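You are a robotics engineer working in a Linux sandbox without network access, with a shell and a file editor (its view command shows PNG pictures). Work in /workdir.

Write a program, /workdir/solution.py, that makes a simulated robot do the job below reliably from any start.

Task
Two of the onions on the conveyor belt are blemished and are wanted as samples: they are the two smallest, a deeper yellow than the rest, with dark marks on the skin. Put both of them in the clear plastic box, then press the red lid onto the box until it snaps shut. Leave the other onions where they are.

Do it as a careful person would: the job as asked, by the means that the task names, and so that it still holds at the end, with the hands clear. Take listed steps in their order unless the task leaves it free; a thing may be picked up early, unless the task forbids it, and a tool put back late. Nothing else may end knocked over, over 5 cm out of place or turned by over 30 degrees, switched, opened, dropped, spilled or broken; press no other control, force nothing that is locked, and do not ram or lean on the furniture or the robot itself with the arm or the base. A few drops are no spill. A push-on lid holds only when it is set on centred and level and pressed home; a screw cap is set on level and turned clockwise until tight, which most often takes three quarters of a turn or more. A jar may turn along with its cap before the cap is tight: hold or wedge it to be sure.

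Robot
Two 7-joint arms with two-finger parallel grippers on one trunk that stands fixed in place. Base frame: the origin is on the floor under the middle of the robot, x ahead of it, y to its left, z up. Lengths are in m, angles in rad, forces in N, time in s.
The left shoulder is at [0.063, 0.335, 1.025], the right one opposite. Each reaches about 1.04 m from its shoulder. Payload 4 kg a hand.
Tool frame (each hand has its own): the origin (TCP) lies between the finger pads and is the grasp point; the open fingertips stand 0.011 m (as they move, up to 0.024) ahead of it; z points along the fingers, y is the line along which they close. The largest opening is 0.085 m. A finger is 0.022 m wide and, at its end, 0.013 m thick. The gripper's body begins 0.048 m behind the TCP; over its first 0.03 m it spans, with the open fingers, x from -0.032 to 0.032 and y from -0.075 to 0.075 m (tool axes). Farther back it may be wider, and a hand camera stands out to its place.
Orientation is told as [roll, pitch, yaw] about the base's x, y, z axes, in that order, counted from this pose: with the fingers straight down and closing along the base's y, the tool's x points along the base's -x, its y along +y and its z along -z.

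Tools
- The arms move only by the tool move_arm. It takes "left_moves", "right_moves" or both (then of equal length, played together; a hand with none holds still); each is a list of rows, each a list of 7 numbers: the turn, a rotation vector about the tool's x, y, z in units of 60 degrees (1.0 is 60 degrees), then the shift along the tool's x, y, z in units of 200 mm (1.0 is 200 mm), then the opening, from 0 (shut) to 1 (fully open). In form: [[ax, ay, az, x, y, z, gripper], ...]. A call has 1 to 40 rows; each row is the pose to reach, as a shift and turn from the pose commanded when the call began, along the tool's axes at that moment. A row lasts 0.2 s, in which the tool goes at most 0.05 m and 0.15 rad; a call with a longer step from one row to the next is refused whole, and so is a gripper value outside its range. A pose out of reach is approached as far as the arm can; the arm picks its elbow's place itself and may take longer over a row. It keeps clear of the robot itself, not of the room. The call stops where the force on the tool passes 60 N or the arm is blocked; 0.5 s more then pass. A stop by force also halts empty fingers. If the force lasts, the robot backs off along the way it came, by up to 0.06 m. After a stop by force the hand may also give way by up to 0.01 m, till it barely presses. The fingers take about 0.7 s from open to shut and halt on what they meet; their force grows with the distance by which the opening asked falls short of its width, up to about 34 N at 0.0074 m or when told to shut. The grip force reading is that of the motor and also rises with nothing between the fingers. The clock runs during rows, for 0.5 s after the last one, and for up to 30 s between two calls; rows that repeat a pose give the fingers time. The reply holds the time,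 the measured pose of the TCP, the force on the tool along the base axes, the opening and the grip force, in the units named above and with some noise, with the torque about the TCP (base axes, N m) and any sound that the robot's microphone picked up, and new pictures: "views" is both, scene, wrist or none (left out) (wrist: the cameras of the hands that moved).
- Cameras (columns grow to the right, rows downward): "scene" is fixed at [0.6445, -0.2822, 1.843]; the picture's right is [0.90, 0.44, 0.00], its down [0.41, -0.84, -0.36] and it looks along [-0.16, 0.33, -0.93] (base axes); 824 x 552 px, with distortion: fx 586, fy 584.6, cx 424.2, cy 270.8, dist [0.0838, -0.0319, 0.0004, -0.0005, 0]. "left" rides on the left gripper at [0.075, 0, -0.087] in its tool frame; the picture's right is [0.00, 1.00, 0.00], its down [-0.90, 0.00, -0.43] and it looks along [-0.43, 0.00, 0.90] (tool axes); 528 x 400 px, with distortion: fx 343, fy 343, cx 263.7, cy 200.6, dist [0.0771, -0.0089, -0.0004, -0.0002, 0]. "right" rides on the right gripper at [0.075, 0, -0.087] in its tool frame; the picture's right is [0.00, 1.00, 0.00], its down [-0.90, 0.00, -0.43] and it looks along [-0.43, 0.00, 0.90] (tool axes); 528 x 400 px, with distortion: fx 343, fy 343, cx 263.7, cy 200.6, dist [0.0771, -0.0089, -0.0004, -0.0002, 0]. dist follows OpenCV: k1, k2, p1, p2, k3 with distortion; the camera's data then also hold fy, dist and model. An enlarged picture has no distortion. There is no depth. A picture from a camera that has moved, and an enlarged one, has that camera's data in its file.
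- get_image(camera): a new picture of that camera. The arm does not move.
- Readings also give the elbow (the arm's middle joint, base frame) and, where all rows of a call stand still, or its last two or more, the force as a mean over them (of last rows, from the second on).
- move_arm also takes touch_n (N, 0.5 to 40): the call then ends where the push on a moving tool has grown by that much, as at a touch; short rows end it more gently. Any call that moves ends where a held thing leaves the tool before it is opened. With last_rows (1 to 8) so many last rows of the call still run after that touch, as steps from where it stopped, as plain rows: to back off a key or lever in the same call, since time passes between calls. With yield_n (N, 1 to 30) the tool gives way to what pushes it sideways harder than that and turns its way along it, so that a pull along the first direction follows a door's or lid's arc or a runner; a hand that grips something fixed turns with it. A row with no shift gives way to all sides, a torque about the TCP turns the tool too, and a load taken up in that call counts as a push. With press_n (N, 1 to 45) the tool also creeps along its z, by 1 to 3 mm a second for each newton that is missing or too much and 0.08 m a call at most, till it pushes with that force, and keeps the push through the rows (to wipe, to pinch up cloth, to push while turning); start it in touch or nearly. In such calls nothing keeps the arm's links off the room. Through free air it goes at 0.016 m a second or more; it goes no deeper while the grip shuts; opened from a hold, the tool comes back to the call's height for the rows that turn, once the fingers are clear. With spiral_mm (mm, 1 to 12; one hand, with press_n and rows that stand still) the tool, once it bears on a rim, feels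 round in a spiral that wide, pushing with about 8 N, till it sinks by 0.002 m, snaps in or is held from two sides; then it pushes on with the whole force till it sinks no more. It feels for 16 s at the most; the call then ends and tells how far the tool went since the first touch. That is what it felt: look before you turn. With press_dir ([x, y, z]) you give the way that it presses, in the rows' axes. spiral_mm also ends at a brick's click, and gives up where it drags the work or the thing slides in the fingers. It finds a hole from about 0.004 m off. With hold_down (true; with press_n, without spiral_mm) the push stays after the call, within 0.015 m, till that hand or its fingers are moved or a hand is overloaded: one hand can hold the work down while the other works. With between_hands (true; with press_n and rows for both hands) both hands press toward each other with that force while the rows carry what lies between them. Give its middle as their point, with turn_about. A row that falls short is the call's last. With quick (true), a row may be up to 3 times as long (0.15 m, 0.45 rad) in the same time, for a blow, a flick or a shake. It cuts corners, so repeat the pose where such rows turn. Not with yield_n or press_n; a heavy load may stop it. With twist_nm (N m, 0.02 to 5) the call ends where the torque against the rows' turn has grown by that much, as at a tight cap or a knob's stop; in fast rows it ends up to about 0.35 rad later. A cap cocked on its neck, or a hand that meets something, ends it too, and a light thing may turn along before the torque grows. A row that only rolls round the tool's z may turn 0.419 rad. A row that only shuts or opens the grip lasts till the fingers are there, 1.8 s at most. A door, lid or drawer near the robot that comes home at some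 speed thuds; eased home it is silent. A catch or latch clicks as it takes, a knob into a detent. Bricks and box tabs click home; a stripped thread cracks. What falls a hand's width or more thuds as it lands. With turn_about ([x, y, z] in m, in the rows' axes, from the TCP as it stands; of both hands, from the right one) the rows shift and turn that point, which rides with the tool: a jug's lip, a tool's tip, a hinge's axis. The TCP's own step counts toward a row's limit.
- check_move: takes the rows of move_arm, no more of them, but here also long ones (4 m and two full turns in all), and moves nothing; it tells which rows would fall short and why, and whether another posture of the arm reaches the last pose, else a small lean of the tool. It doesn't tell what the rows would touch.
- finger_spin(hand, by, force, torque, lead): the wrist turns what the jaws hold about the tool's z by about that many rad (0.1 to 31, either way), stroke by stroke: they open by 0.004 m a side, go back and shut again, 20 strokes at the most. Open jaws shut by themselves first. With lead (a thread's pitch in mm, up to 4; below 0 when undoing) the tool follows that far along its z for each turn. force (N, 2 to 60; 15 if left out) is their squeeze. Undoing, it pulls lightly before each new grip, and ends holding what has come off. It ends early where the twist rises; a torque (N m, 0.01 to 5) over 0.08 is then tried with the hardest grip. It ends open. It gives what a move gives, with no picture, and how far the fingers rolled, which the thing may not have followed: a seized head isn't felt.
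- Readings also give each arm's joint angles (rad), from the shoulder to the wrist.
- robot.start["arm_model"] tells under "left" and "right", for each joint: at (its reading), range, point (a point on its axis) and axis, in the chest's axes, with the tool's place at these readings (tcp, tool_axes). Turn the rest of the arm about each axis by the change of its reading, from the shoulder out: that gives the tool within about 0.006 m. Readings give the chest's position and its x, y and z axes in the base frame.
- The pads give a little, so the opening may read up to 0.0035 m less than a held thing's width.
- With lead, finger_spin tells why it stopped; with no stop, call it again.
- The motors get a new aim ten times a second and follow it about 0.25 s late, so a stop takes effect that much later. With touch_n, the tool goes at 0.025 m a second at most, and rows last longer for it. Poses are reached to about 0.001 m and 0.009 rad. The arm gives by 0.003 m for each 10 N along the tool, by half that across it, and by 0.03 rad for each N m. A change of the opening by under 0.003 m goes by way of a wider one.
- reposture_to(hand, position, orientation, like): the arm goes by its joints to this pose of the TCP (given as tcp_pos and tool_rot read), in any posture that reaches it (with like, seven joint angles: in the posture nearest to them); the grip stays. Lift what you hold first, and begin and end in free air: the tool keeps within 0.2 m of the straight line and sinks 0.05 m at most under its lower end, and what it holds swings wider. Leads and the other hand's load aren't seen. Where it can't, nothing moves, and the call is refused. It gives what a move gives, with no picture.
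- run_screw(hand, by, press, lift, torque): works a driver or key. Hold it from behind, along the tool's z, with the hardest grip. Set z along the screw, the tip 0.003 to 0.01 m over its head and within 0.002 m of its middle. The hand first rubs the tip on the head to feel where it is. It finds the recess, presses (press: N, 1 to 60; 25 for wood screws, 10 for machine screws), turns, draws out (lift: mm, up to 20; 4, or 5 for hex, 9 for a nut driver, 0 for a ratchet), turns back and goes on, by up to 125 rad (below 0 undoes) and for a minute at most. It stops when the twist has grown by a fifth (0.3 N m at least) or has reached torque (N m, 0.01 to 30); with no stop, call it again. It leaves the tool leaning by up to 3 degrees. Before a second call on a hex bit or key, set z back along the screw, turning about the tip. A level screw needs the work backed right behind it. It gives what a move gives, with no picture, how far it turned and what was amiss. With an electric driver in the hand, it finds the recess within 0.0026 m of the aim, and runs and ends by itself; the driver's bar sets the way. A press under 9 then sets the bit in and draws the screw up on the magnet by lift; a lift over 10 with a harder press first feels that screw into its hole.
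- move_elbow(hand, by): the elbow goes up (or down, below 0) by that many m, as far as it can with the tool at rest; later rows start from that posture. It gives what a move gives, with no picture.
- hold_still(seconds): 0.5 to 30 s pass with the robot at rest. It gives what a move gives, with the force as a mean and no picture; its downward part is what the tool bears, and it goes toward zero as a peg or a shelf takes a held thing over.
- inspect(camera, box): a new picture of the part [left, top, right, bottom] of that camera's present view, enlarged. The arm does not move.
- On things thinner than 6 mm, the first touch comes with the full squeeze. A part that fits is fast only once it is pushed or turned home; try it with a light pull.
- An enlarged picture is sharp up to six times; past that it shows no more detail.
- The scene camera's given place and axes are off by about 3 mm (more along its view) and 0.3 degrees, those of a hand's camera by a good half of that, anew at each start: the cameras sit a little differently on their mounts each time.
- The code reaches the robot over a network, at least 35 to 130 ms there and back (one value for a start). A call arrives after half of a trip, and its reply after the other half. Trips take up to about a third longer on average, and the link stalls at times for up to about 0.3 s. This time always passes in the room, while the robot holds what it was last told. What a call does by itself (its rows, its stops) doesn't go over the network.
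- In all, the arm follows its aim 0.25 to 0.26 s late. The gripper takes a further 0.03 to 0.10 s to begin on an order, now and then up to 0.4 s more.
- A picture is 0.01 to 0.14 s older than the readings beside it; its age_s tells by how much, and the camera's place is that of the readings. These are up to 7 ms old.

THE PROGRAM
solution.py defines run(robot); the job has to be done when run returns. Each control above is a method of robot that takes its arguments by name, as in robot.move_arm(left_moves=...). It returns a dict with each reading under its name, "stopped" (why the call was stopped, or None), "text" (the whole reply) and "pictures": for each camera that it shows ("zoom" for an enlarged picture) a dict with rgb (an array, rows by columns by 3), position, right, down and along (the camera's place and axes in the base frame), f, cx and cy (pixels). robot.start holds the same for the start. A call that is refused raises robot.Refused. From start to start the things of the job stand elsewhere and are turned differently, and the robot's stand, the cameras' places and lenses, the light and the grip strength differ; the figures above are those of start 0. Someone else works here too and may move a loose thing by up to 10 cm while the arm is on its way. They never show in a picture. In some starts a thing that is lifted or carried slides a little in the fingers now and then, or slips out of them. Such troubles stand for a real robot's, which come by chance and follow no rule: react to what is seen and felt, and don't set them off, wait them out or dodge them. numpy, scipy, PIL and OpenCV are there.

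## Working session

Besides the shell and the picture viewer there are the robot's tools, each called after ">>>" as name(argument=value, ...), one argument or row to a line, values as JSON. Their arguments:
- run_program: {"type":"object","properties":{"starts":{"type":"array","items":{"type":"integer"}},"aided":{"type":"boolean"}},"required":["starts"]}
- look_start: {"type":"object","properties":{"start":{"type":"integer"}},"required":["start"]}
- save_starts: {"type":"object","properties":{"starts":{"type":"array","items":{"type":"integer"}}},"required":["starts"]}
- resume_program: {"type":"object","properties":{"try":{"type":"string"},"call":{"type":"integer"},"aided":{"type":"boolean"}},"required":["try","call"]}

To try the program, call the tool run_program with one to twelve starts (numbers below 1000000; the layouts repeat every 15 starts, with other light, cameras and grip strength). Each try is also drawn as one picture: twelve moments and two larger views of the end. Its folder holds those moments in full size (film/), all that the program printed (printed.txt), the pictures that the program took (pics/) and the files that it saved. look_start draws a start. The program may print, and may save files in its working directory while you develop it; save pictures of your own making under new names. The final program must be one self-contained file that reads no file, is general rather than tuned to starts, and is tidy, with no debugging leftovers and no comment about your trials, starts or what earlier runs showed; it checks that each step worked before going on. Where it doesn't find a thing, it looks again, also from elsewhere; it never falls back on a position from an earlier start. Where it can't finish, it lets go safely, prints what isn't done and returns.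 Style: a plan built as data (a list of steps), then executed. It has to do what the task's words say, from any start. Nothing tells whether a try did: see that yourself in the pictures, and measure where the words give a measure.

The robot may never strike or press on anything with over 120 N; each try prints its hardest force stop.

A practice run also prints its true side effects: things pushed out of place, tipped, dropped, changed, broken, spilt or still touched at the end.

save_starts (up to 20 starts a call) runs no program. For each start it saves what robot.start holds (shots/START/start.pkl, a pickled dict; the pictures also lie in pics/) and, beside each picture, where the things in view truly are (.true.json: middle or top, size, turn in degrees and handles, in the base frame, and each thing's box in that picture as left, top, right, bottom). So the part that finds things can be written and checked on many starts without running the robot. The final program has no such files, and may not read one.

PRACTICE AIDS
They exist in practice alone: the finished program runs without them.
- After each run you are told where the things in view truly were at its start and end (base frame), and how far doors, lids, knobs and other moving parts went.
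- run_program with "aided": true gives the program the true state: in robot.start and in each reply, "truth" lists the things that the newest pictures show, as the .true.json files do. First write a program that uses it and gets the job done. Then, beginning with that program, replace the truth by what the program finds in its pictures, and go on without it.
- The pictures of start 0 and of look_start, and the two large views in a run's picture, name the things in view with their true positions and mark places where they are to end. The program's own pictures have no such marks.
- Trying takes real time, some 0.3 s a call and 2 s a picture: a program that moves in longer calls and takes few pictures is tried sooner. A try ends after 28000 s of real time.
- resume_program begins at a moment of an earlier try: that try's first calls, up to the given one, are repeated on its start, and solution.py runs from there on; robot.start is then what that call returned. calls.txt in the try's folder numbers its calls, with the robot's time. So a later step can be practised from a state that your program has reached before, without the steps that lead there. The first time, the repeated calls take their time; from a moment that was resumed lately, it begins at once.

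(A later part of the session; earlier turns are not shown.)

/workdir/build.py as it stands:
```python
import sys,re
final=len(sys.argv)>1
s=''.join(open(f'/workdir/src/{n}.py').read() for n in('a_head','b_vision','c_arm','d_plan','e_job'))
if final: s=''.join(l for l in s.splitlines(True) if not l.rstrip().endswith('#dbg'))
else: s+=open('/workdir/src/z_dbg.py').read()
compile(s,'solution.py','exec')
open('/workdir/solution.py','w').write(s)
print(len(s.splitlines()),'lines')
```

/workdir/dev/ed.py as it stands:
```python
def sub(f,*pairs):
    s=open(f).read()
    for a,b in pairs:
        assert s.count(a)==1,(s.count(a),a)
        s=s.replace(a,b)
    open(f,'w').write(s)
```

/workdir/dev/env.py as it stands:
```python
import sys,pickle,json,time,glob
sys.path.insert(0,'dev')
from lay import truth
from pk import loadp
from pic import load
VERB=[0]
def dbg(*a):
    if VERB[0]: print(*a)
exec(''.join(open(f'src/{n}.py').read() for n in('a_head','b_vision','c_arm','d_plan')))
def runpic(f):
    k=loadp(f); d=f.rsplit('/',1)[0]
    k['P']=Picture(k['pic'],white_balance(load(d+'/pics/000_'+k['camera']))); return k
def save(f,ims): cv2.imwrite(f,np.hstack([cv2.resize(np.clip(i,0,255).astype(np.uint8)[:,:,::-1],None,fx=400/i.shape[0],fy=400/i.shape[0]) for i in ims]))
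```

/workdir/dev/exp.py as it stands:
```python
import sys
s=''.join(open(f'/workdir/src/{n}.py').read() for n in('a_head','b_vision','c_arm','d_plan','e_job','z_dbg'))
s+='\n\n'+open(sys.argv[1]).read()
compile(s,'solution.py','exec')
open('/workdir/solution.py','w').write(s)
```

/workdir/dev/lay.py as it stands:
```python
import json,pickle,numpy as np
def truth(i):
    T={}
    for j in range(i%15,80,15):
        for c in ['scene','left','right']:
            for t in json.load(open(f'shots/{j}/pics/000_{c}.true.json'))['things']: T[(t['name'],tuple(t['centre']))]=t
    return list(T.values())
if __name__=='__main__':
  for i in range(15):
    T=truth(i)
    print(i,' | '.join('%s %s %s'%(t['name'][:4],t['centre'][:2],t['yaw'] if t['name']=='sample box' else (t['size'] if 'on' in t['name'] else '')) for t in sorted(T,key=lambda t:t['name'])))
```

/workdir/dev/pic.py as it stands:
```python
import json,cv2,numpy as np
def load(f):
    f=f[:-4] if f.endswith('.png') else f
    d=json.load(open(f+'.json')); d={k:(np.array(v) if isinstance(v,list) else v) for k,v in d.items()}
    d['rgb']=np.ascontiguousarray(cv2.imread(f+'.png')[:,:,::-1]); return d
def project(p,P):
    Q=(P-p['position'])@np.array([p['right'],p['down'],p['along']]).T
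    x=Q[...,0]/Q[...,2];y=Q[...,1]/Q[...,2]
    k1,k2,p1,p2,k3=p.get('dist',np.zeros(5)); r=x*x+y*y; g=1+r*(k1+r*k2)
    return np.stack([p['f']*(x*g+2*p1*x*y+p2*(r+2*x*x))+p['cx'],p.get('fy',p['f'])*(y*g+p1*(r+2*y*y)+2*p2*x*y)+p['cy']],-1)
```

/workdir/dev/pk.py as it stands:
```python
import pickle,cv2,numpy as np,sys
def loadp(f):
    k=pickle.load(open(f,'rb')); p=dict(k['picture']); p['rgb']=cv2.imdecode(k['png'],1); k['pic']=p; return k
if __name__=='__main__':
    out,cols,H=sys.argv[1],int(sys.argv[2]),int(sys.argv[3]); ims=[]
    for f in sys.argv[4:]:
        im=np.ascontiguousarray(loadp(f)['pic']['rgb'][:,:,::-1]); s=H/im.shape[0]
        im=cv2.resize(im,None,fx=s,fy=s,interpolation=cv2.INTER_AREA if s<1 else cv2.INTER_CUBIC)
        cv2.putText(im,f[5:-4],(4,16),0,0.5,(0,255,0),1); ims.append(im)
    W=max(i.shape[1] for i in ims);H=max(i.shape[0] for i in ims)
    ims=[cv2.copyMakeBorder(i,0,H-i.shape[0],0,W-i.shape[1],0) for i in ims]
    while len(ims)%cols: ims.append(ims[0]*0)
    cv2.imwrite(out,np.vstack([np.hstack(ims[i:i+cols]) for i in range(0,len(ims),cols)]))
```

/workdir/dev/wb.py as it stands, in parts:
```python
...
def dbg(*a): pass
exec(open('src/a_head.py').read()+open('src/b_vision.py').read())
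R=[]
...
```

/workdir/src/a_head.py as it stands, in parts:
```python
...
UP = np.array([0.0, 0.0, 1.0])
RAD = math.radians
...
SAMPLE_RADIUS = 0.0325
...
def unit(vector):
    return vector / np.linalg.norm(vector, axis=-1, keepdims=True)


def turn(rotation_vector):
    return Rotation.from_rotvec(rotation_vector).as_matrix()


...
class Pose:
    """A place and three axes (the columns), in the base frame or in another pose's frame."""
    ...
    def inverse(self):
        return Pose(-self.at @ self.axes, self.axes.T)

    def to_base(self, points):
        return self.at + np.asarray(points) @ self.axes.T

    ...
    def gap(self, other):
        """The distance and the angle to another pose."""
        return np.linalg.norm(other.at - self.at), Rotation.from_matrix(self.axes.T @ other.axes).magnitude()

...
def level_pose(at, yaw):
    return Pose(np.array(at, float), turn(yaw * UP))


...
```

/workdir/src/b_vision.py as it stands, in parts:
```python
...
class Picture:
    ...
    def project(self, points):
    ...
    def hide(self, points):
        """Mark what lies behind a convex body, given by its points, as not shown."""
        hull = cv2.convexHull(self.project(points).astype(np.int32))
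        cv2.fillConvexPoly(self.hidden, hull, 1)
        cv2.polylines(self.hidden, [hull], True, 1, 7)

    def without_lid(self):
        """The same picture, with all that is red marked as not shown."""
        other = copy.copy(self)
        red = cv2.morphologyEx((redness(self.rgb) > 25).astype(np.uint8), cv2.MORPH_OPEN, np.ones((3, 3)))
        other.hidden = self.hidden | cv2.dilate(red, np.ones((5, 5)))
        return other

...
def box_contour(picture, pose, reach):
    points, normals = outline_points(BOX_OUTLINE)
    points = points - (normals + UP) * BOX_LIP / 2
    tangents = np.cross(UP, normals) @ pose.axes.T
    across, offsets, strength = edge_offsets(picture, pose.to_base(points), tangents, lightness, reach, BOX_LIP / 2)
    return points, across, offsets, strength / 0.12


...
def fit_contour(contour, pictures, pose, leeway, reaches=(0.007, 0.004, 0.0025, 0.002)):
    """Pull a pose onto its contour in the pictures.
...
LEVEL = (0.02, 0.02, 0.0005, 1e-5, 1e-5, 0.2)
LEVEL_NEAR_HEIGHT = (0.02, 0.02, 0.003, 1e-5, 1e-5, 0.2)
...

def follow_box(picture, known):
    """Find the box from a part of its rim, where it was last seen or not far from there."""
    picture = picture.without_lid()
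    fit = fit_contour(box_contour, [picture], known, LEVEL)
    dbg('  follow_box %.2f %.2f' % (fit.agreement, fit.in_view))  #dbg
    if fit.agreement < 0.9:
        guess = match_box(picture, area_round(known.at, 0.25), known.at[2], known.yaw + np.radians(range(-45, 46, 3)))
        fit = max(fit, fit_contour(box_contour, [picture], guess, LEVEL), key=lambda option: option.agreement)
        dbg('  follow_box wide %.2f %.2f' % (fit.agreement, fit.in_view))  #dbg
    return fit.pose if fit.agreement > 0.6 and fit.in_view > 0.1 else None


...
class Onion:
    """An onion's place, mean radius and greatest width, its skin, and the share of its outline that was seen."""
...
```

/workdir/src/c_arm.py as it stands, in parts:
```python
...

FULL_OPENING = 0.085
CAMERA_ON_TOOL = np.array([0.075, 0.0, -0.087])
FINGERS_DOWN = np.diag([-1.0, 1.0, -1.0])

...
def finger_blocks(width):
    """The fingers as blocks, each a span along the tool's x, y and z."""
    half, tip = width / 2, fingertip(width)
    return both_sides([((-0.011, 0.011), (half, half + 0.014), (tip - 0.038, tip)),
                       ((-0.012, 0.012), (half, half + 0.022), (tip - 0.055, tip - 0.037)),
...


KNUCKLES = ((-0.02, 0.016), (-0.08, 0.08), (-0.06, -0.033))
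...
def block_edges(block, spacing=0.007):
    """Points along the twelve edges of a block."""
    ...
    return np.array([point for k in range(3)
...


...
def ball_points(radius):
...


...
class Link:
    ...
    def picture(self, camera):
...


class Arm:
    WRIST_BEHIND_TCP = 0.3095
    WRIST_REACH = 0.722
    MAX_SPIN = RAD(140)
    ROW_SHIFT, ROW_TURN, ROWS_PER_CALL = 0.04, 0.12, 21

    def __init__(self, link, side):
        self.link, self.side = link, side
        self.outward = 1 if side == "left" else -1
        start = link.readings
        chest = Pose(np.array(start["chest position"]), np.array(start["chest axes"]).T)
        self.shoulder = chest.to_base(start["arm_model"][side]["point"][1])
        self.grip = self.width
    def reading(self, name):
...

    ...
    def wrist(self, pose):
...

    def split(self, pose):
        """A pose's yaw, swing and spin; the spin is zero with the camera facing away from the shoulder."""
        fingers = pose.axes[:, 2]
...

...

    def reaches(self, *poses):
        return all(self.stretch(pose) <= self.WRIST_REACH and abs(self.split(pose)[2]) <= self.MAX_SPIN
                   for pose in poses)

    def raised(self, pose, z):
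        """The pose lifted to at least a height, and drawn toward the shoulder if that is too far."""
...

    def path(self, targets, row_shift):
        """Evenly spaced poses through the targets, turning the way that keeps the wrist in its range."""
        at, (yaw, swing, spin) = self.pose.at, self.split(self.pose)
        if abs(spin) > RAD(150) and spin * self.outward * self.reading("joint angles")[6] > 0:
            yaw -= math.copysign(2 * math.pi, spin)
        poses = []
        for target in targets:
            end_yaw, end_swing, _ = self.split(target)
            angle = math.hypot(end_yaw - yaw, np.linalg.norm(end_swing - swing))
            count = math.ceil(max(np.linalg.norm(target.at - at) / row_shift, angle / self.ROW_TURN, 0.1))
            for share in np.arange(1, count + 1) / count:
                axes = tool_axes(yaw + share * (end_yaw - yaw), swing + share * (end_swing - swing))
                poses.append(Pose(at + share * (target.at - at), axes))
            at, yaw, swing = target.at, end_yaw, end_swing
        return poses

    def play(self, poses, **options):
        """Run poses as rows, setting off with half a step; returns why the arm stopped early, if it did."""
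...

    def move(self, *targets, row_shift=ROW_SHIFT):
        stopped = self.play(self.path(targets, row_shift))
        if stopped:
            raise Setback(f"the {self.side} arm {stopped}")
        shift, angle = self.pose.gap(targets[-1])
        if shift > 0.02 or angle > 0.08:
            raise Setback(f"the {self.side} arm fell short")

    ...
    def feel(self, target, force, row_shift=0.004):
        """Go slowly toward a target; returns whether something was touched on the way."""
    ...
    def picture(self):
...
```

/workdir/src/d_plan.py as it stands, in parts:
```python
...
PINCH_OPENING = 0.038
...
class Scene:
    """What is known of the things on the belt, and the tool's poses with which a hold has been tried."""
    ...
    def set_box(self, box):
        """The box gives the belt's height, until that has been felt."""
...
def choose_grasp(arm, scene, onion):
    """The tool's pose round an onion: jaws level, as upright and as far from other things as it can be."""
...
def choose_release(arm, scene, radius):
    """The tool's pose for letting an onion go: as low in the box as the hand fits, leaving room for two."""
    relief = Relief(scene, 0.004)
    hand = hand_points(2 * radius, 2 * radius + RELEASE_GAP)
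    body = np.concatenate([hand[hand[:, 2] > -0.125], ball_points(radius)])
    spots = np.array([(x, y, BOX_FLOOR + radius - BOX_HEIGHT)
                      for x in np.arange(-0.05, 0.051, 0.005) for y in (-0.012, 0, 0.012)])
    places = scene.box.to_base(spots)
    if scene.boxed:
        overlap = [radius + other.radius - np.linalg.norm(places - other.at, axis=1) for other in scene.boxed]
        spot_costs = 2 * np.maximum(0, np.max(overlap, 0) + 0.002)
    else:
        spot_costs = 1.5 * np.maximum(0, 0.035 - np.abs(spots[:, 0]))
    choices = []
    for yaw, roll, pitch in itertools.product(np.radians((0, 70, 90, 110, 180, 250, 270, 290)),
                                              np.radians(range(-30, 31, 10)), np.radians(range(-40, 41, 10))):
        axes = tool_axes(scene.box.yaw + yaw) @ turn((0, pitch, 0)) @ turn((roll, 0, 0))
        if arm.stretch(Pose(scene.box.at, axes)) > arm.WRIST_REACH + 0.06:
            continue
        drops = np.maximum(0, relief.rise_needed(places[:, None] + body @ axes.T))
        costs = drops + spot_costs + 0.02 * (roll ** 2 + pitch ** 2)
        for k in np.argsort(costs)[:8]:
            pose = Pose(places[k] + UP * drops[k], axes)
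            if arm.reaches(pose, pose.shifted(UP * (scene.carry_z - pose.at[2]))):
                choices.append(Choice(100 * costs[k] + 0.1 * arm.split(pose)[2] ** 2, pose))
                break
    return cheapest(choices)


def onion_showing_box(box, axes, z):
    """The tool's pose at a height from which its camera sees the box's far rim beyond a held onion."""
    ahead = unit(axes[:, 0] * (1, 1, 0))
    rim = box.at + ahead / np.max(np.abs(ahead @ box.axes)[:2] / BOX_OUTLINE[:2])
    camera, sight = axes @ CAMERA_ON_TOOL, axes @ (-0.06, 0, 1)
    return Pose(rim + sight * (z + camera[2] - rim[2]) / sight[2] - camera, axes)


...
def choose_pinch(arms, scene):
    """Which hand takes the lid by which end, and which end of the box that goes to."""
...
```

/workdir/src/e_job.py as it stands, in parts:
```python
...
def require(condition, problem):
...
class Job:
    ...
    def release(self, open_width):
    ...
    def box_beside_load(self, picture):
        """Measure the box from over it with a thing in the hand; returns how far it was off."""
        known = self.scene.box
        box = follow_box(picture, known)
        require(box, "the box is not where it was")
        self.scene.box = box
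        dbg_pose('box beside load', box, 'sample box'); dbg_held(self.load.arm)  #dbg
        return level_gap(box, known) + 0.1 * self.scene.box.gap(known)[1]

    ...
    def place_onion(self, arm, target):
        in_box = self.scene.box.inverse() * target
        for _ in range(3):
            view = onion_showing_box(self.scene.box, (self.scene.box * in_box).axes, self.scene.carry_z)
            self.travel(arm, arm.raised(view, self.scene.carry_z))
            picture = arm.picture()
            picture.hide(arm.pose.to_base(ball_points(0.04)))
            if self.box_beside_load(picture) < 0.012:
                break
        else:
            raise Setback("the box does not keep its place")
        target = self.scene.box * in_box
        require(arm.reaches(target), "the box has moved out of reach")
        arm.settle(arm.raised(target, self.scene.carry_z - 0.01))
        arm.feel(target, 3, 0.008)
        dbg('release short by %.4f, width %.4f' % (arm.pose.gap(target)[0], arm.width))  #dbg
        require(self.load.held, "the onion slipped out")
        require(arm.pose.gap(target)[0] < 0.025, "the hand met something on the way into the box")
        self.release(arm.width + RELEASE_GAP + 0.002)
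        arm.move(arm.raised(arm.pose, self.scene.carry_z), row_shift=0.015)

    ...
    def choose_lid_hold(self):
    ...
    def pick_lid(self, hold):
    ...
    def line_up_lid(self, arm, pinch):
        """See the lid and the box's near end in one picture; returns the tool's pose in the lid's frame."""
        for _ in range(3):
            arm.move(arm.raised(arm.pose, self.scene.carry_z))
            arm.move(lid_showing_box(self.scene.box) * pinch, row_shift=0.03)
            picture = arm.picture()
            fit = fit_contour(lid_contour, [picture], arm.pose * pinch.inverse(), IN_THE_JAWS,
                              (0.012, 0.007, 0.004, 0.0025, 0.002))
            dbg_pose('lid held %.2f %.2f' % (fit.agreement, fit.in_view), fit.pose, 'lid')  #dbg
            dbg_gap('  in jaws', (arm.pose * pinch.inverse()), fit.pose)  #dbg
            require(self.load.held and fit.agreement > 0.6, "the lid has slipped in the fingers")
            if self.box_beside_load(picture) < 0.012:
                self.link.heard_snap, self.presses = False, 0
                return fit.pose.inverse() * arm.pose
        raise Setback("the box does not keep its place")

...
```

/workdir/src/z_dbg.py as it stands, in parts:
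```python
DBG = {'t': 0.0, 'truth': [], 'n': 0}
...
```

```bash
cd /workdir; for d in 026_start31 026_start38 026_start47 033_start77 033_start75; do echo $d $(grep -A2 "press touch" runs/$d/log.txt | cut -c13-70); done; cat dev/x_pull.py; cat > dev/tb.py <<'E'
exec(open('dev/env.py').read())
import re
print({k:np.round(pickle.load(open('shots/81/start.pkl','rb'))['arm_model']['right'][k],3).tolist() for k in('range','point')})
ims=[]
for d,n in (('033_start80',39),('033_start75',0),('033_start84',0),('026_start42',0),('033_start81',0),('033_start78',0)):
    L=open(f'runs/{d}/log.txt').read()
    c=[(float(a),int(k)) for k,a in re.findall(r'\[ *(\d+) +[\d.]+\]   follow_box (0\.\d+)',L)]
    n=min(c)[1]
    k=runpic(f'runs/{d}/p{n:03d}.pkl'); P=k['P']; side=k['camera']
    pose=Pose(np.array(k[side+'_tcp_pos']),Rotation.from_euler('xyz',k[side+'_tool_rot']).as_matrix()@FINGERS_DOWN)
    for b in [KNUCKLES,*finger_blocks(k[side+'_opening'])]: P.hide(pose.to_base(block_edges(b)))
    P.hide(pose.to_base(ball_points(0.04)))
    m=re.search(r'box at \[ *([-\d.]+) +([-\d.]+) +([-\d.]+) *\] yaw ([-\d.]+)',L); v=[float(x) for x in m.groups()]
    f=fit_contour(box_contour,[P.without_lid()],level_pose(v[:3],RAD(v[3])),LEVEL)
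    pts,across,off,st=box_contour(P.without_lid(),f.pose,0.002)
    im=np.clip(P.rgb,0,255).astype(np.uint8).copy()
    for p,o,s in zip(P.project(f.pose.to_base(pts)),off,st):
        if not np.isnan(s): cv2.circle(im,tuple(p.astype(int)),1,(0,255,0) if s>0.6 and abs(o)<0.0012 else (255,0,0) if s<=0.6 else (0,0,255),-1)
    print(d,n,f.agreement,f.in_view); ims.append(im[:,:,::-1])
cv2.imwrite('/tmp/a.png',np.vstack([np.hstack(ims[:3]),np.hstack(ims[3:])]))
E
python3 dev/tb.py
```

```text
026_start31 press touch z 0.9758 at [0.6122, 0.3885, 0.9754] F [-5.3, 1.0, 22.1] T [-0.03 joints left [0.182, 0.291, 0.428, 1.297, -0.161, 1.285, 0.
026_start38 press touch z 0.9759 at [0.5968, 0.0669, 0.9755] F [-4.0, 3.2, 22.9] T [0.1, joints left [0.157, 0.438, -0.525, 1.107, 0.269, 1.358, -0
026_start47 press touch z 0.9758 at [0.6219, 0.3116, 0.9754] F [-4.0, 1.0, 21.4] T [0.03, joints left [-0.232, 0.325, -0.387, 1.25, 0.148, 1.297, -0
033_start77 press touch z 0.9760 at [0.6204, 0.3112, 0.9756] F [-3.1, 1.2, 22.0] T [0.08, joints left [-0.241, 0.321, -0.398, 1.251, 0.154, 1.299, -
033_start75 press touch z 0.9761 > heard: snap at [0.5522, 0.0729, 0.9744] F [-4.8, 2.0, 21.2] T [0.07,
MODEL={'left': {'point': [[0.06, 0.33, -0.1284], [0.0627, 0.3346, 0.0], [0.0646, 0.3409, 0.2104], [0.0603, 0.336, 0.4208], [0.2363, 0.2348, 0.4684], [0.3272, 0.186, 0.4926], [0.3271, 0.1859, 0.3252]]}, 'right': {'point': [[0.06, -0.33, -0.1284], [0.0629, -0.3345, 0.0], [0.0862, -0.327, 0.209], [0.1025, -0.3089, 0.4181], [0.2676, -0.1885, 0.4596], [0.3532, -0.1298, 0.4807], [0.3531, -0.1296, 0.3132]]}}
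def show(job):
    job.link.picture('scene')
    for t in DBG['truth']:
        if t['name'] in ('lid','sample box'): print('  ',t['name'],t['centre'],t['yaw'],t['tilt'])
def run(robot):
    robot.start.setdefault('arm_model',MODEL)
    job=Job(robot)
    job.clear_hands()
    p=job.link.picture('scene')
    lid=find_lid(p,WORK_AREA,0.956)
    job.scene.lid=lid; job.scene.box=level_pose(lid.at-UP*0.0085,lid.yaw)
    show(job)
    job.look_at_lid(job.choose_lid_hold().arm)
    hold=job.choose_lid_hold()
    job.pick_lid(hold)
    hold.arm.play([hold.arm.pose]*4); dbg_force(hold.arm)
    show(job)
{'range': [[-3.054, 3.054], [-2.199, 2.199], [-3.054, 3.054], [0.035, 2.531], [-3.054, 3.054], [-2.042, 2.042], [-3.054, 3.054]], 'point': [[0.06, -0.33, -0.128], [0.063, -0.335, 0.0], [0.068, -0.339, 0.21], [0.066, -0.332, 0.421], [0.24, -0.231, 0.477], [0.329, -0.182, 0.505], [0.329, -0.182, 0.338]]}Traceback (most recent call last):
  File "/workdir/dev/tb.py", line 10, in <module>
    pose=Pose(np.array(k[side+'_tcp_pos']),Rotation.from_euler('xyz',k[side+'_tool_rot']).as_matrix()@FINGERS_DOWN)
                       ~^^^^^^^^^^^^^^^^^
KeyError: 'left_tcp_pos'
```

View /tmp/a.png

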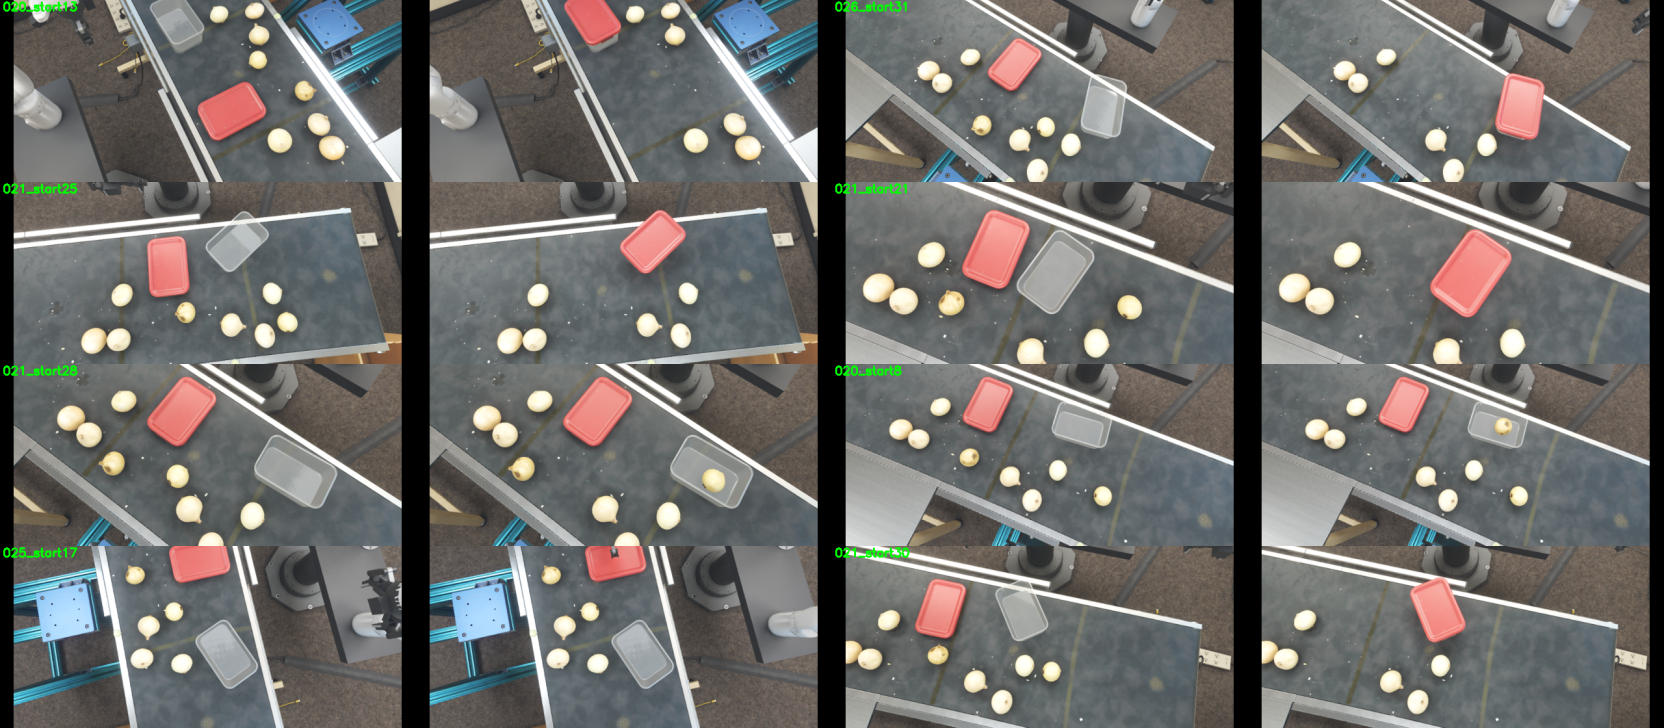

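```bash
cd /workdir; python3 - <<'E'
s=open('dev/tb.py').read()
a=s.index("    pose=Pose(np"); b=s.index("    P.hide(pose.to_base(ball")
s=s[:a]+'''    C=Pose(CAMERA_ON_TOOL,Rotation.from_matrix(np.array([[0,1,0],[-.9,0,-.43],[-.43,0,.9]]).T).as_matrix()); pose=P.camera*C.inverse()
    for b in [KNUCKLES,*finger_blocks(0.065)]: P.hide(pose.to_base(block_edges(b)))
'''+s[b:]
open('dev/tb.py','w').write(s)
E
python3 dev/tb.py | tail -6
```

```text
033_start80 39 0.9767441860465116 0.581081081081081
033_start75 20 0.6933333333333334 0.5067567567567568
033_start84 38 0.9882352941176471 0.5743243243243243
026_start42 36 0.9390243902439024 0.5540540540540541
033_start81 135 0.7 0.20270270270270271
033_start78 39 1.0 0.43243243243243246
```

View /tmp/a.png

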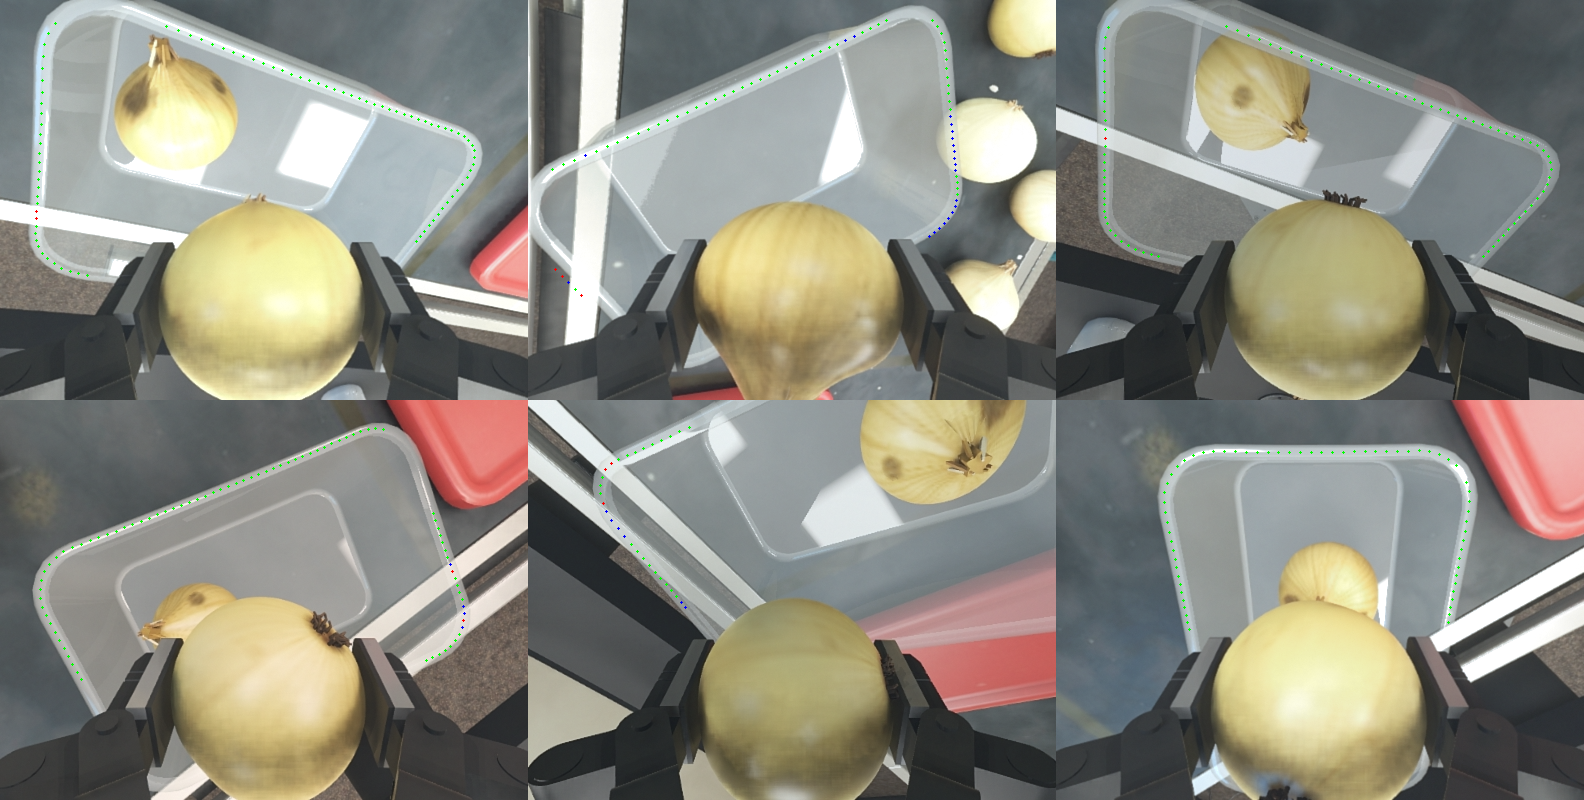

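```bash
cd /workdir; python3 - <<'E'
import sys; sys.path.insert(0,'dev')
from ed import sub
sub('src/b_vision.py',('def follow_box(picture, known):','def follow_box(picture, known, leeway):'),
('[picture], known, LEVEL)','[picture], known, leeway)'),('[picture], guess, LEVEL), key','[picture], guess, leeway), key'))
sub('src/e_job.py',('''        known = self.scene.box
        box = follow_box(picture, known)
        require(box, "the box is not where it was")
        self.scene.box = box
''','''        known = self.scene.box
        box = follow_box(picture, known, LEVEL if self.scene.belt_was_felt else LEVEL_NEAR_HEIGHT)
        require(box, "the box is not where it was")
        self.scene.set_box(box)
'''),('0.1 * self.scene.box.gap(known)[1]','0.1 * box.gap(known)[1]'),
('''            view = onion_showing_box(self.scene.box, (self.scene.box * in_box).axes, self.scene.carry_z)
''','''            view = onion_showing_box(self.scene, (self.scene.box * in_box).axes)
'''))
sub('src/c_arm.py',('''    WRIST_BEHIND_TCP = 0.3095
    WRIST_REACH = 0.722
    MAX_SPIN = RAD(140)
''','''    UPPER_ARM, FOREARM, WRIST_BEHIND_TCP = 0.421, 0.314, 0.3095
    WRIST_REACH, MAX_BEND, MAX_SPIN = 0.722, RAD(112), RAD(140)
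'''),('''    def reaches(self, *poses):
        return all(self.stretch(pose) <= self.WRIST_REACH and abs(self.split(pose)[2]) <= self.MAX_SPIN
                   for pose in poses)
''','''    def bend(self, pose):
        """The angle between forearm and tool, with the elbow up."""
        offset, stretch = self.wrist(pose) - self.shoulder, self.stretch(pose)
        dip = math.acos(np.clip((stretch ** 2 + self.FOREARM ** 2 - self.UPPER_ARM ** 2)
                                / (2 * stretch * self.FOREARM), -1, 1))
        forearm = turn(dip * unit(np.cross(UP, offset))) @ unit(offset)
        return math.acos(np.clip(forearm @ pose.axes[:, 2], -1, 1))

    def reaches(self, *poses):
        return all(self.stretch(pose) <= self.WRIST_REACH + 1e-6 and abs(self.split(pose)[2]) <= self.MAX_SPIN
                   and self.bend(pose) <= self.MAX_BEND for pose in poses)
'''))
sub('src/d_plan.py',('''def onion_showing_box(box, axes, z):
    """The tool's pose at a height from which its camera sees the box's far rim beyond a held onion."""
    ahead = unit(axes[:, 0] * (1, 1, 0))
''','''def onion_showing_box(scene, axes):
    """The tool's pose at carrying height from which its camera sees the box's far rim beyond a held onion."""
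    box, ahead = scene.box, unit(axes[:, 0] * (1, 1, 0))
'''),('(z + camera[2] - rim[2])','(scene.carry_z + camera[2] - rim[2])'),
('''        if arm.stretch(Pose(scene.box.at, axes)) > arm.WRIST_REACH + 0.06:
''','''        if not arm.reaches(arm.raised(onion_showing_box(scene, axes), scene.carry_z)):
'''))
E
cat > dev/tr.py <<'E'
exec(open('dev/env.py').read())
class L: pass
for i in list(range(15))+[81]:
    st=pickle.load(open(f'shots/{i}/start.pkl','rb')); l=L(); l.readings=st
    arms=[Arm(l,s) for s in('left','right')]
    if i<2: print([(round(a.bend(a.pose),2),a.reading('joint angles')[5]) for a in arms])
    T=truth(i); b=[t for t in T if t['name']=='sample box'][0]; ld=[t for t in T if t['name']=='lid'][0]
    sc=Scene(); sc.set_box(level_pose([*b['centre'][:2],0.948],RAD(b['yaw']))); sc.lid=level_pose([*ld['centre'][:2],0.877],RAD(ld['yaw']))
    base=[Onion(np.array(t['centre']),np.mean(t['size'])/2,0,0,0,1) for t in T if 'onion' in t['name']]
    S=[o for o,t in zip(base,[t for t in T if 'onion' in t['name']]) if 'blem' in t['name']]
    out=[]; t0=time.time()
    sc.onions=base
    g=['/'.join('%.1f'%choose_grasp(a,sc,o).cost for a in arms) for o in S]
    for x in (None,-0.04,0.0,0.04):
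        sc.onions=base+([Onion(sc.box.to_base((x,0,-0.062)),0.033,0,0,0,1)] if x is not None else [])
        out.append('/'.join('%.1f'%choose_release(a,sc,SAMPLE_RADIUS).cost for a in arms))
    print(i,'grasp',*g,'release',*out,'pinch %.1f'%choose_pinch(arms,sc).cost,'%.0fs'%(time.time()-t0))
E
python3 dev/tr.py; python3 dev/exp.py dev/x_pull.py; sed -i "s/    job=Job(robot)/    robot.start.setdefault('pictures',{}); job=Job(robot); job.link.gains={c:np.ones(3) for c in('scene','left','right')}/" dev/x_pull.py; python3 dev/exp.py dev/x_pull.py; tail -3 runs/033_start76/calls.txt | cut -c1-100
```

```text
[(1.8, 1.801), (1.77, 1.772)]
0 grasp 0.1/5.5 0.7/0.0 release 1.0/1.1 3.3/4.1 8.5/8.4 3.2/3.3 pinch 1.3 22s
[(1.6, 1.597), (1.77, 1.772)]
1 grasp 0.2/1.0 0.7/1.0 release 1.1/7.6 3.2/7.6 8.4/11.1 3.2/inf pinch 1.3 16s
2 grasp 0.1/0.4 0.7/0.6 release 1.0/5.4 3.1/5.9 8.4/11.3 3.1/5.4 pinch 1.6 16s
3 grasp 0.7/0.6 9.2/0.7 release 1.1/1.2 4.2/3.3 8.4/9.0 3.4/3.3 pinch 1.7 15s
4 grasp 0.1/1.9 1.8/0.1 release 1.0/1.1 4.5/4.5 8.5/8.5 3.1/3.1 pinch 1.5 18s
5 grasp 0.3/29.9 1.2/0.4 release 0.5/1.2 3.6/3.7 8.5/8.5 3.0/4.4 pinch 1.8 14s
6 grasp 0.0/0.1 29.2/0.1 release 1.1/1.0 4.4/3.6 8.4/8.4 3.4/3.3 pinch 1.3 17s
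7 grasp 0.0/3.3 0.4/0.3 release 1.0/1.1 3.1/4.3 8.4/8.3 3.1/3.2 pinch 1.5 14s
8 grasp 0.1/1.8 3.7/0.3 release 1.0/0.9 3.1/3.0 8.5/8.5 3.1/4.1 pinch 1.6 13s
9 grasp 0.6/inf 1.8/0.1 release 1.0/1.2 3.1/4.9 8.5/8.9 3.1/3.0 pinch 2.3 13s
10 grasp 0.6/inf 0.2/0.4 release 1.0/3.5 3.4/3.5 8.4/11.0 3.2/4.9 pinch 1.7 15s
11 grasp 0.2/0.9 1.0/1.2 release 1.0/4.7 3.4/4.8 8.5/9.4 3.4/5.9 pinch 1.5 19s
12 grasp 0.2/1.9 0.4/0.1 release 1.0/1.0 3.5/3.2 8.6/8.5 3.0/3.2 pinch 1.5 19s
13 grasp 0.2/0.7 0.9/0.6 release 0.5/8.7 3.2/7.7 8.6/11.9 3.6/7.6 pinch 1.5 20s
14 grasp 0.1/inf 1.2/0.7 release 1.0/1.2 3.2/3.1 8.5/8.9 3.0/4.8 pinch 1.6 20s
81 grasp 0.0/0.1 29.2/0.1 release 1.1/1.0 4.4/3.6 8.4/8.4 3.4/3.3 pinch 1.3 23s
128 312.9 s move_arm
129 312.9 s get_image
130 316.2 s move_arm
```

>>> resume_program(
  try="033_start76",
  call=130,
  aided=true,
)

```text
start 76: the program crashed; ended at 321 s after 2 calls; force stops 0; side effects: sample box/cap on the floor; picture: runs/034_start76/film.png
truly, at the start (base frame, m): blemished onion middle [0.778, 0.262, 0.882], turned 86.0 degrees; sample box middle [0.61, 0.39, 0.899], turned -162.0 degrees; blemished onion middle [0.9, 0.072, 0.882], turned 100.0 degrees; lid middle [0.64, 0.015, 0.868], turned 0.0 degrees
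truly, at the end (base frame, m): blemished onion middle [0.572, 0.402, 0.886], turned -158.0 degrees; sample box middle [0.61, 0.39, 0.899], turned -162.0 degrees; blemished onion middle [0.639, 0.409, 0.886], turned 59.0 degrees
Traceback (most recent call last):
  File "solution.py", line 1406, in run
    job.scene.lid=lid; job.scene.box=level_pose(lid.at-UP*0.0085,lid.yaw)
                                                ^^^^^^
AttributeError: 'NoneType' object has no attribute 'at'
```

```bash
cd /workdir; python3 - <<'E'
import cv2,numpy as np
a=cv2.imread('runs/034_start76/film.png')[:600]; b=cv2.imread('runs/033_start76/film.png')
cv2.imwrite('/tmp/a.png',np.vstack([a,b]))
E
```

```text
(no output)
```

View /tmp/a.png

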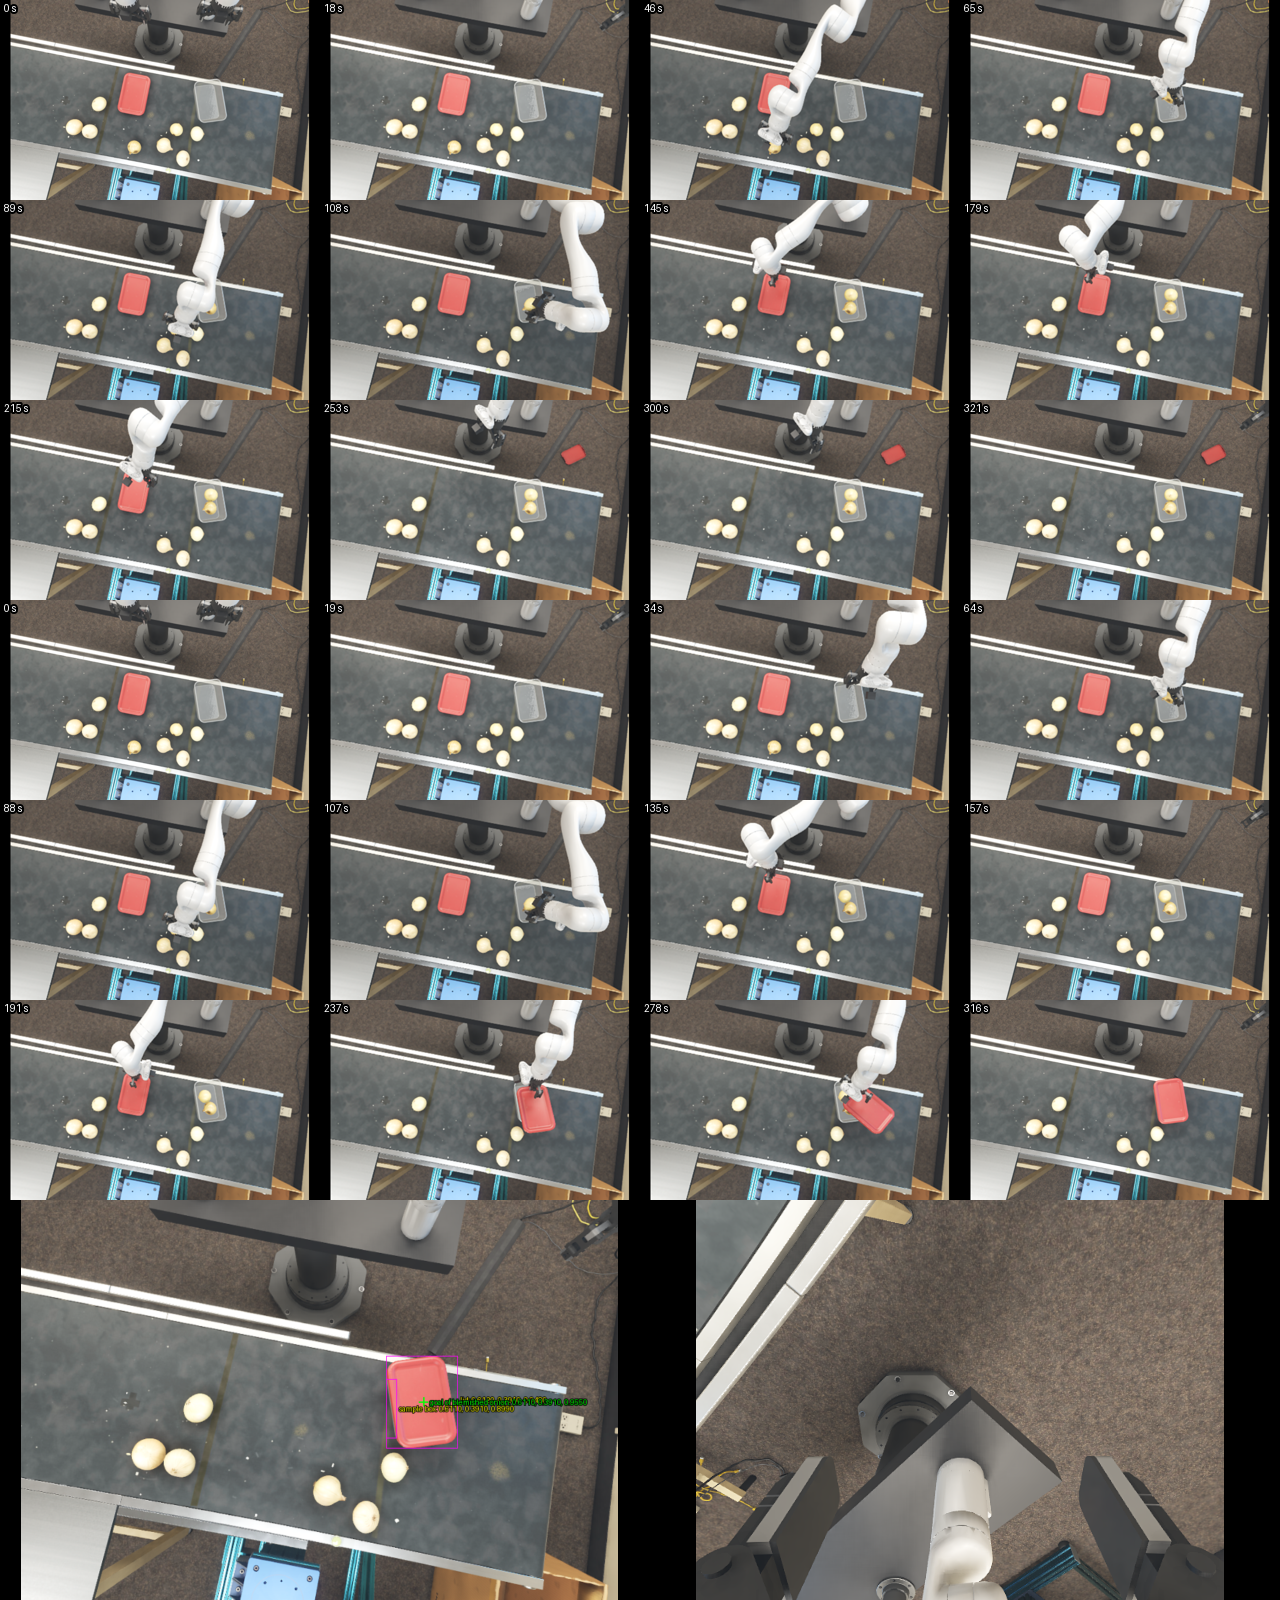

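```bash
cd /workdir; python3 - <<'E'
import sys; sys.path.insert(0,'dev')
from ed import sub
sub('src/c_arm.py',('''    def path(self, targets, row_shift):
        """Evenly spaced poses through the targets, turning the way that keeps the wrist in its range."""
        at, (yaw, swing, spin) = self.pose.at, self.split(self.pose)
''','''    def path(self, targets, row_shift, pivot=TCP):
        """Evenly spaced poses through the targets, turning the way that keeps the wrist in its range.

        The pivot is the point of the tool's frame that goes in straight lines.
        """
        at, (yaw, swing, spin) = self.pose.to_base(pivot), self.split(self.pose)
'''),('''            end_yaw, end_swing, _ = self.split(target)
''','''            end_at, (end_yaw, end_swing, _) = target.to_base(pivot), self.split(target)
'''),('np.linalg.norm(target.at - at) / row_shift','np.linalg.norm(end_at - at) / row_shift'),
('Pose(at + share * (target.at - at), axes)','Pose(at + share * (end_at - at) - axes @ pivot, axes)'),
('at, yaw, swing = target.at, end_yaw','at, yaw, swing = end_at, end_yaw'),
('''row_shift=ROW_SHIFT):
        stopped = self.play(self.path(targets, row_shift))''','''row_shift=ROW_SHIFT, pivot=TCP):
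        stopped = self.play(self.path(targets, row_shift, pivot))'''),
('FULL_OPENING = 0.085\n','FULL_OPENING = 0.085\nTCP = np.zeros(3)\n'))
sub('src/e_job.py',('* pinch, row_shift=0.03)','* pinch, row_shift=0.03, pivot=pinch.inverse().at)'))
E
cat > dev/x_pull.py <<'E'
_init, _run = Job.__init__, run
JOB = []
def init(self, robot):
    _init(self, robot); self.boxed = 2; JOB.append(self)
Job.__init__ = init
def show(job):
    job.link.picture('scene')
    print([(t['name'], t['centre']) for t in DBG['truth'] if t['name'] in ('lid', 'sample box')])
def run(robot):
    _run(robot)
    job = JOB[0]
    show(job)
    hold = job.choose_lid_hold()
    job.pick_lid(hold)
    show(job)
    hold.arm.feel(job.load.taken_at, 3)
    job.release(PINCH_OPENING)
E
python3 dev/exp.py dev/x_pull.py
```

```text
(no output)
```

>>> run_program(
  starts=[31,38,47,77,61],
  aided=true,
)

```text
start 31: the program ran to its end; ended at 121 s after 52 calls; force stops 0; side effects: none; picture: runs/035_start31/film.png
truly, at the start (base frame, m): blemished onion middle [0.778, 0.262, 0.882], turned 86.0 degrees; sample box middle [0.61, 0.39, 0.899], turned -162.0 degrees; blemished onion middle [0.9, 0.072, 0.882], turned 100.0 degrees
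truly, at the end (base frame, m): blemished onion middle [0.778, 0.262, 0.882], turned 86.0 degrees; sample box middle [0.593, 0.383, 0.899], turned -161.0 degrees; blemished onion middle [0.9, 0.072, 0.882], turned 100.0 degrees; lid middle [0.593, 0.383, 0.946], turned 19.0 degrees; onion middle [0.778, 0.365, 0.885], turned 0.0 degrees; onion middle [0.865, 0.219, 0.887], turned 0.0 degrees; onion middle [0.909, 0.318, 0.881], turned 0.0 degrees
Both samples are in the box and the lid is shut.
[('sample box', [0.612, 0.39, 0.899]), ('lid', [0.612, 0.39, 0.946])]
[('sample box', [0.604, 0.387, 0.912]), ('lid', [0.611, 0.389, 0.959])]

start 38: the program crashed; ended at 122 s after 47 calls; force stops 0; side effects: none; picture: runs/035_start38/film.png
truly, at the start (base frame, m): blemished onion middle [0.8, 0.225, 0.882], turned 32.0 degrees; sample box middle [0.598, 0.063, 0.899], turned 95.0 degrees; blemished onion middle [0.858, -0.277, 0.882], turned -180.0 degrees
truly, at the end (base frame, m): blemished onion middle [0.8, 0.225, 0.882], turned 32.0 degrees; sample box middle [0.598, 0.065, 0.899], turned 95.0 degrees; blemished onion middle [0.858, -0.277, 0.882], turned -180.0 degrees; lid middle [0.598, 0.065, 0.948], turned 95.0 degrees; onion middle [0.778, 0.044, 0.885], turned 0.0 degrees; onion middle [0.909, -0.003, 0.881], turned 0.0 degrees; onion middle [0.865, -0.103, 0.887], turned 0.0 degrees
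Both samples are in the box and the lid is shut.
[('sample box', [0.598, 0.064, 0.899])]
Traceback (most recent call last):
  File "solution.py", line 1412, in run
    job.pick_lid(hold)
    ~~~~~~~~~~~~^^^^^^
  File "solution.py", line 1227, in pick_lid
    arm.move(arm.pose.shifted(UP * PINCH_HOVER), row_shift=0.01)
    ~~~~~~~~^^^^^^^^^^^^^^^^^^^^^^^^^^^^^^^^^^^^^^^^^^^^^^^^^^^^
  File "solution.py", line 700, in move
    raise Setback(f"the {self.side} arm {stopped}")
<run_path>.Setback: the left arm stopped in row 5 (left hand): the held thing left the tool; the commanded pose is now the measured one

start 47: the program ran to its end; ended at 116 s after 50 calls; force stops 0; side effects: none; picture: runs/035_start47/film.png
truly, at the start (base frame, m): blemished onion middle [0.77, 0.13, 0.882], turned -67.0 degrees; sample box middle [0.622, 0.308, 0.899], turned -68.0 degrees; blemished onion middle [0.878, -0.027, 0.882], turned 46.0 degrees; lid middle [0.64, -0.038, 0.868], turned 0.0 degrees
truly, at the end (base frame, m): blemished onion middle [0.77, 0.13, 0.882], turned -67.0 degrees; blemished onion middle [0.878, -0.027, 0.882], turned 46.0 degrees; lid middle [0.622, 0.312, 0.946], turned 111.0 degrees; onion middle [0.778, 0.312, 0.885], turned 0.0 degrees; onion middle [0.865, 0.166, 0.887], turned 0.0 degrees; onion middle [0.909, 0.265, 0.881], turned 0.0 degrees; onion middle [0.724, -0.198, 0.883], turned 0.0 degrees
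Both samples are in the box and the lid is shut.
[('sample box', [0.621, 0.311, 0.899])]
[('sample box', [0.622, 0.312, 0.925]), ('lid', [0.621, 0.313, 0.972])]

start 77: the program ran to its end; ended at 117 s after 52 calls; force stops 0; side effects: none; picture: runs/035_start77/film.png
truly, at the start (base frame, m): blemished onion middle [0.77, 0.13, 0.882], turned -67.0 degrees; sample box middle [0.622, 0.308, 0.899], turned -68.0 degrees; blemished onion middle [0.878, -0.027, 0.882], turned 46.0 degrees; lid middle [0.64, -0.038, 0.868], turned 0.0 degrees; onion middle [0.724, -0.198, 0.883], turned 0.0 degrees; onion middle [0.866, -0.212, 0.886], turned 0.0 degrees
truly, at the end (base frame, m): blemished onion middle [0.77, 0.13, 0.882], turned -67.0 degrees; sample box middle [0.628, 0.299, 0.899], turned -69.0 degrees; blemished onion middle [0.878, -0.027, 0.882], turned 46.0 degrees; lid middle [0.628, 0.299, 0.948], turned 111.0 degrees; onion middle [0.778, 0.312, 0.885], turned 0.0 degrees; onion middle [0.865, 0.166, 0.887], turned 0.0 degrees; onion middle [0.909, 0.265, 0.881], turned 0.0 degrees; onion middle [0.724, -0.198, 0.883], turned 0.0 degrees
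Both samples are in the box and the lid is shut.
[('sample box', [0.621, 0.312, 0.899])]
[('sample box', [0.625, 0.306, 0.912]), ('lid', [0.622, 0.313, 0.96])]

start 61: the program crashed; ended at 107 s after 47 calls; force stops 0; side effects: none; picture: runs/035_start61/film.png
truly, at the start (base frame, m): blemished onion middle [0.778, 0.262, 0.882], turned 86.0 degrees; sample box middle [0.61, 0.39, 0.899], turned -162.0 degrees; blemished onion middle [0.9, 0.072, 0.882], turned 100.0 degrees; lid middle [0.64, 0.015, 0.868], turned 0.0 degrees; onion middle [0.724, -0.145, 0.883], turned 0.0 degrees
truly, at the end (base frame, m): blemished onion middle [0.778, 0.262, 0.882], turned 86.0 degrees; sample box middle [0.61, 0.389, 0.899], turned -162.0 degrees; blemished onion middle [0.9, 0.072, 0.882], turned 100.0 degrees; lid middle [0.61, 0.389, 0.948], turned 19.0 degrees; onion middle [0.778, 0.365, 0.885], turned 0.0 degrees; onion middle [0.909, 0.318, 0.881], turned 0.0 degrees; onion middle [0.865, 0.219, 0.887], turned 0.0 degrees
Both samples are in the box and the lid is shut.
[('sample box', [0.613, 0.39, 0.899]), ('lid', [0.614, 0.39, 0.948])]
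Traceback (most recent call last):
  File "solution.py", line 1412, in run
    job.pick_lid(hold)
    ~~~~~~~~~~~~^^^^^^
  File "solution.py", line 1227, in pick_lid
    arm.move(arm.pose.shifted(UP * PINCH_HOVER), row_shift=0.01)
    ~~~~~~~~^^^^^^^^^^^^^^^^^^^^^^^^^^^^^^^^^^^^^^^^^^^^^^^^^^^^
  File "solution.py", line 700, in move
    raise Setback(f"the {self.side} arm {stopped}")
<run_path>.Setback: the left arm stopped in row 5 (left hand): the held thing left the tool; the commanded pose is now the measured one
```

```bash
cd /workdir; python3 build.py
```

```text
1396 lines
```

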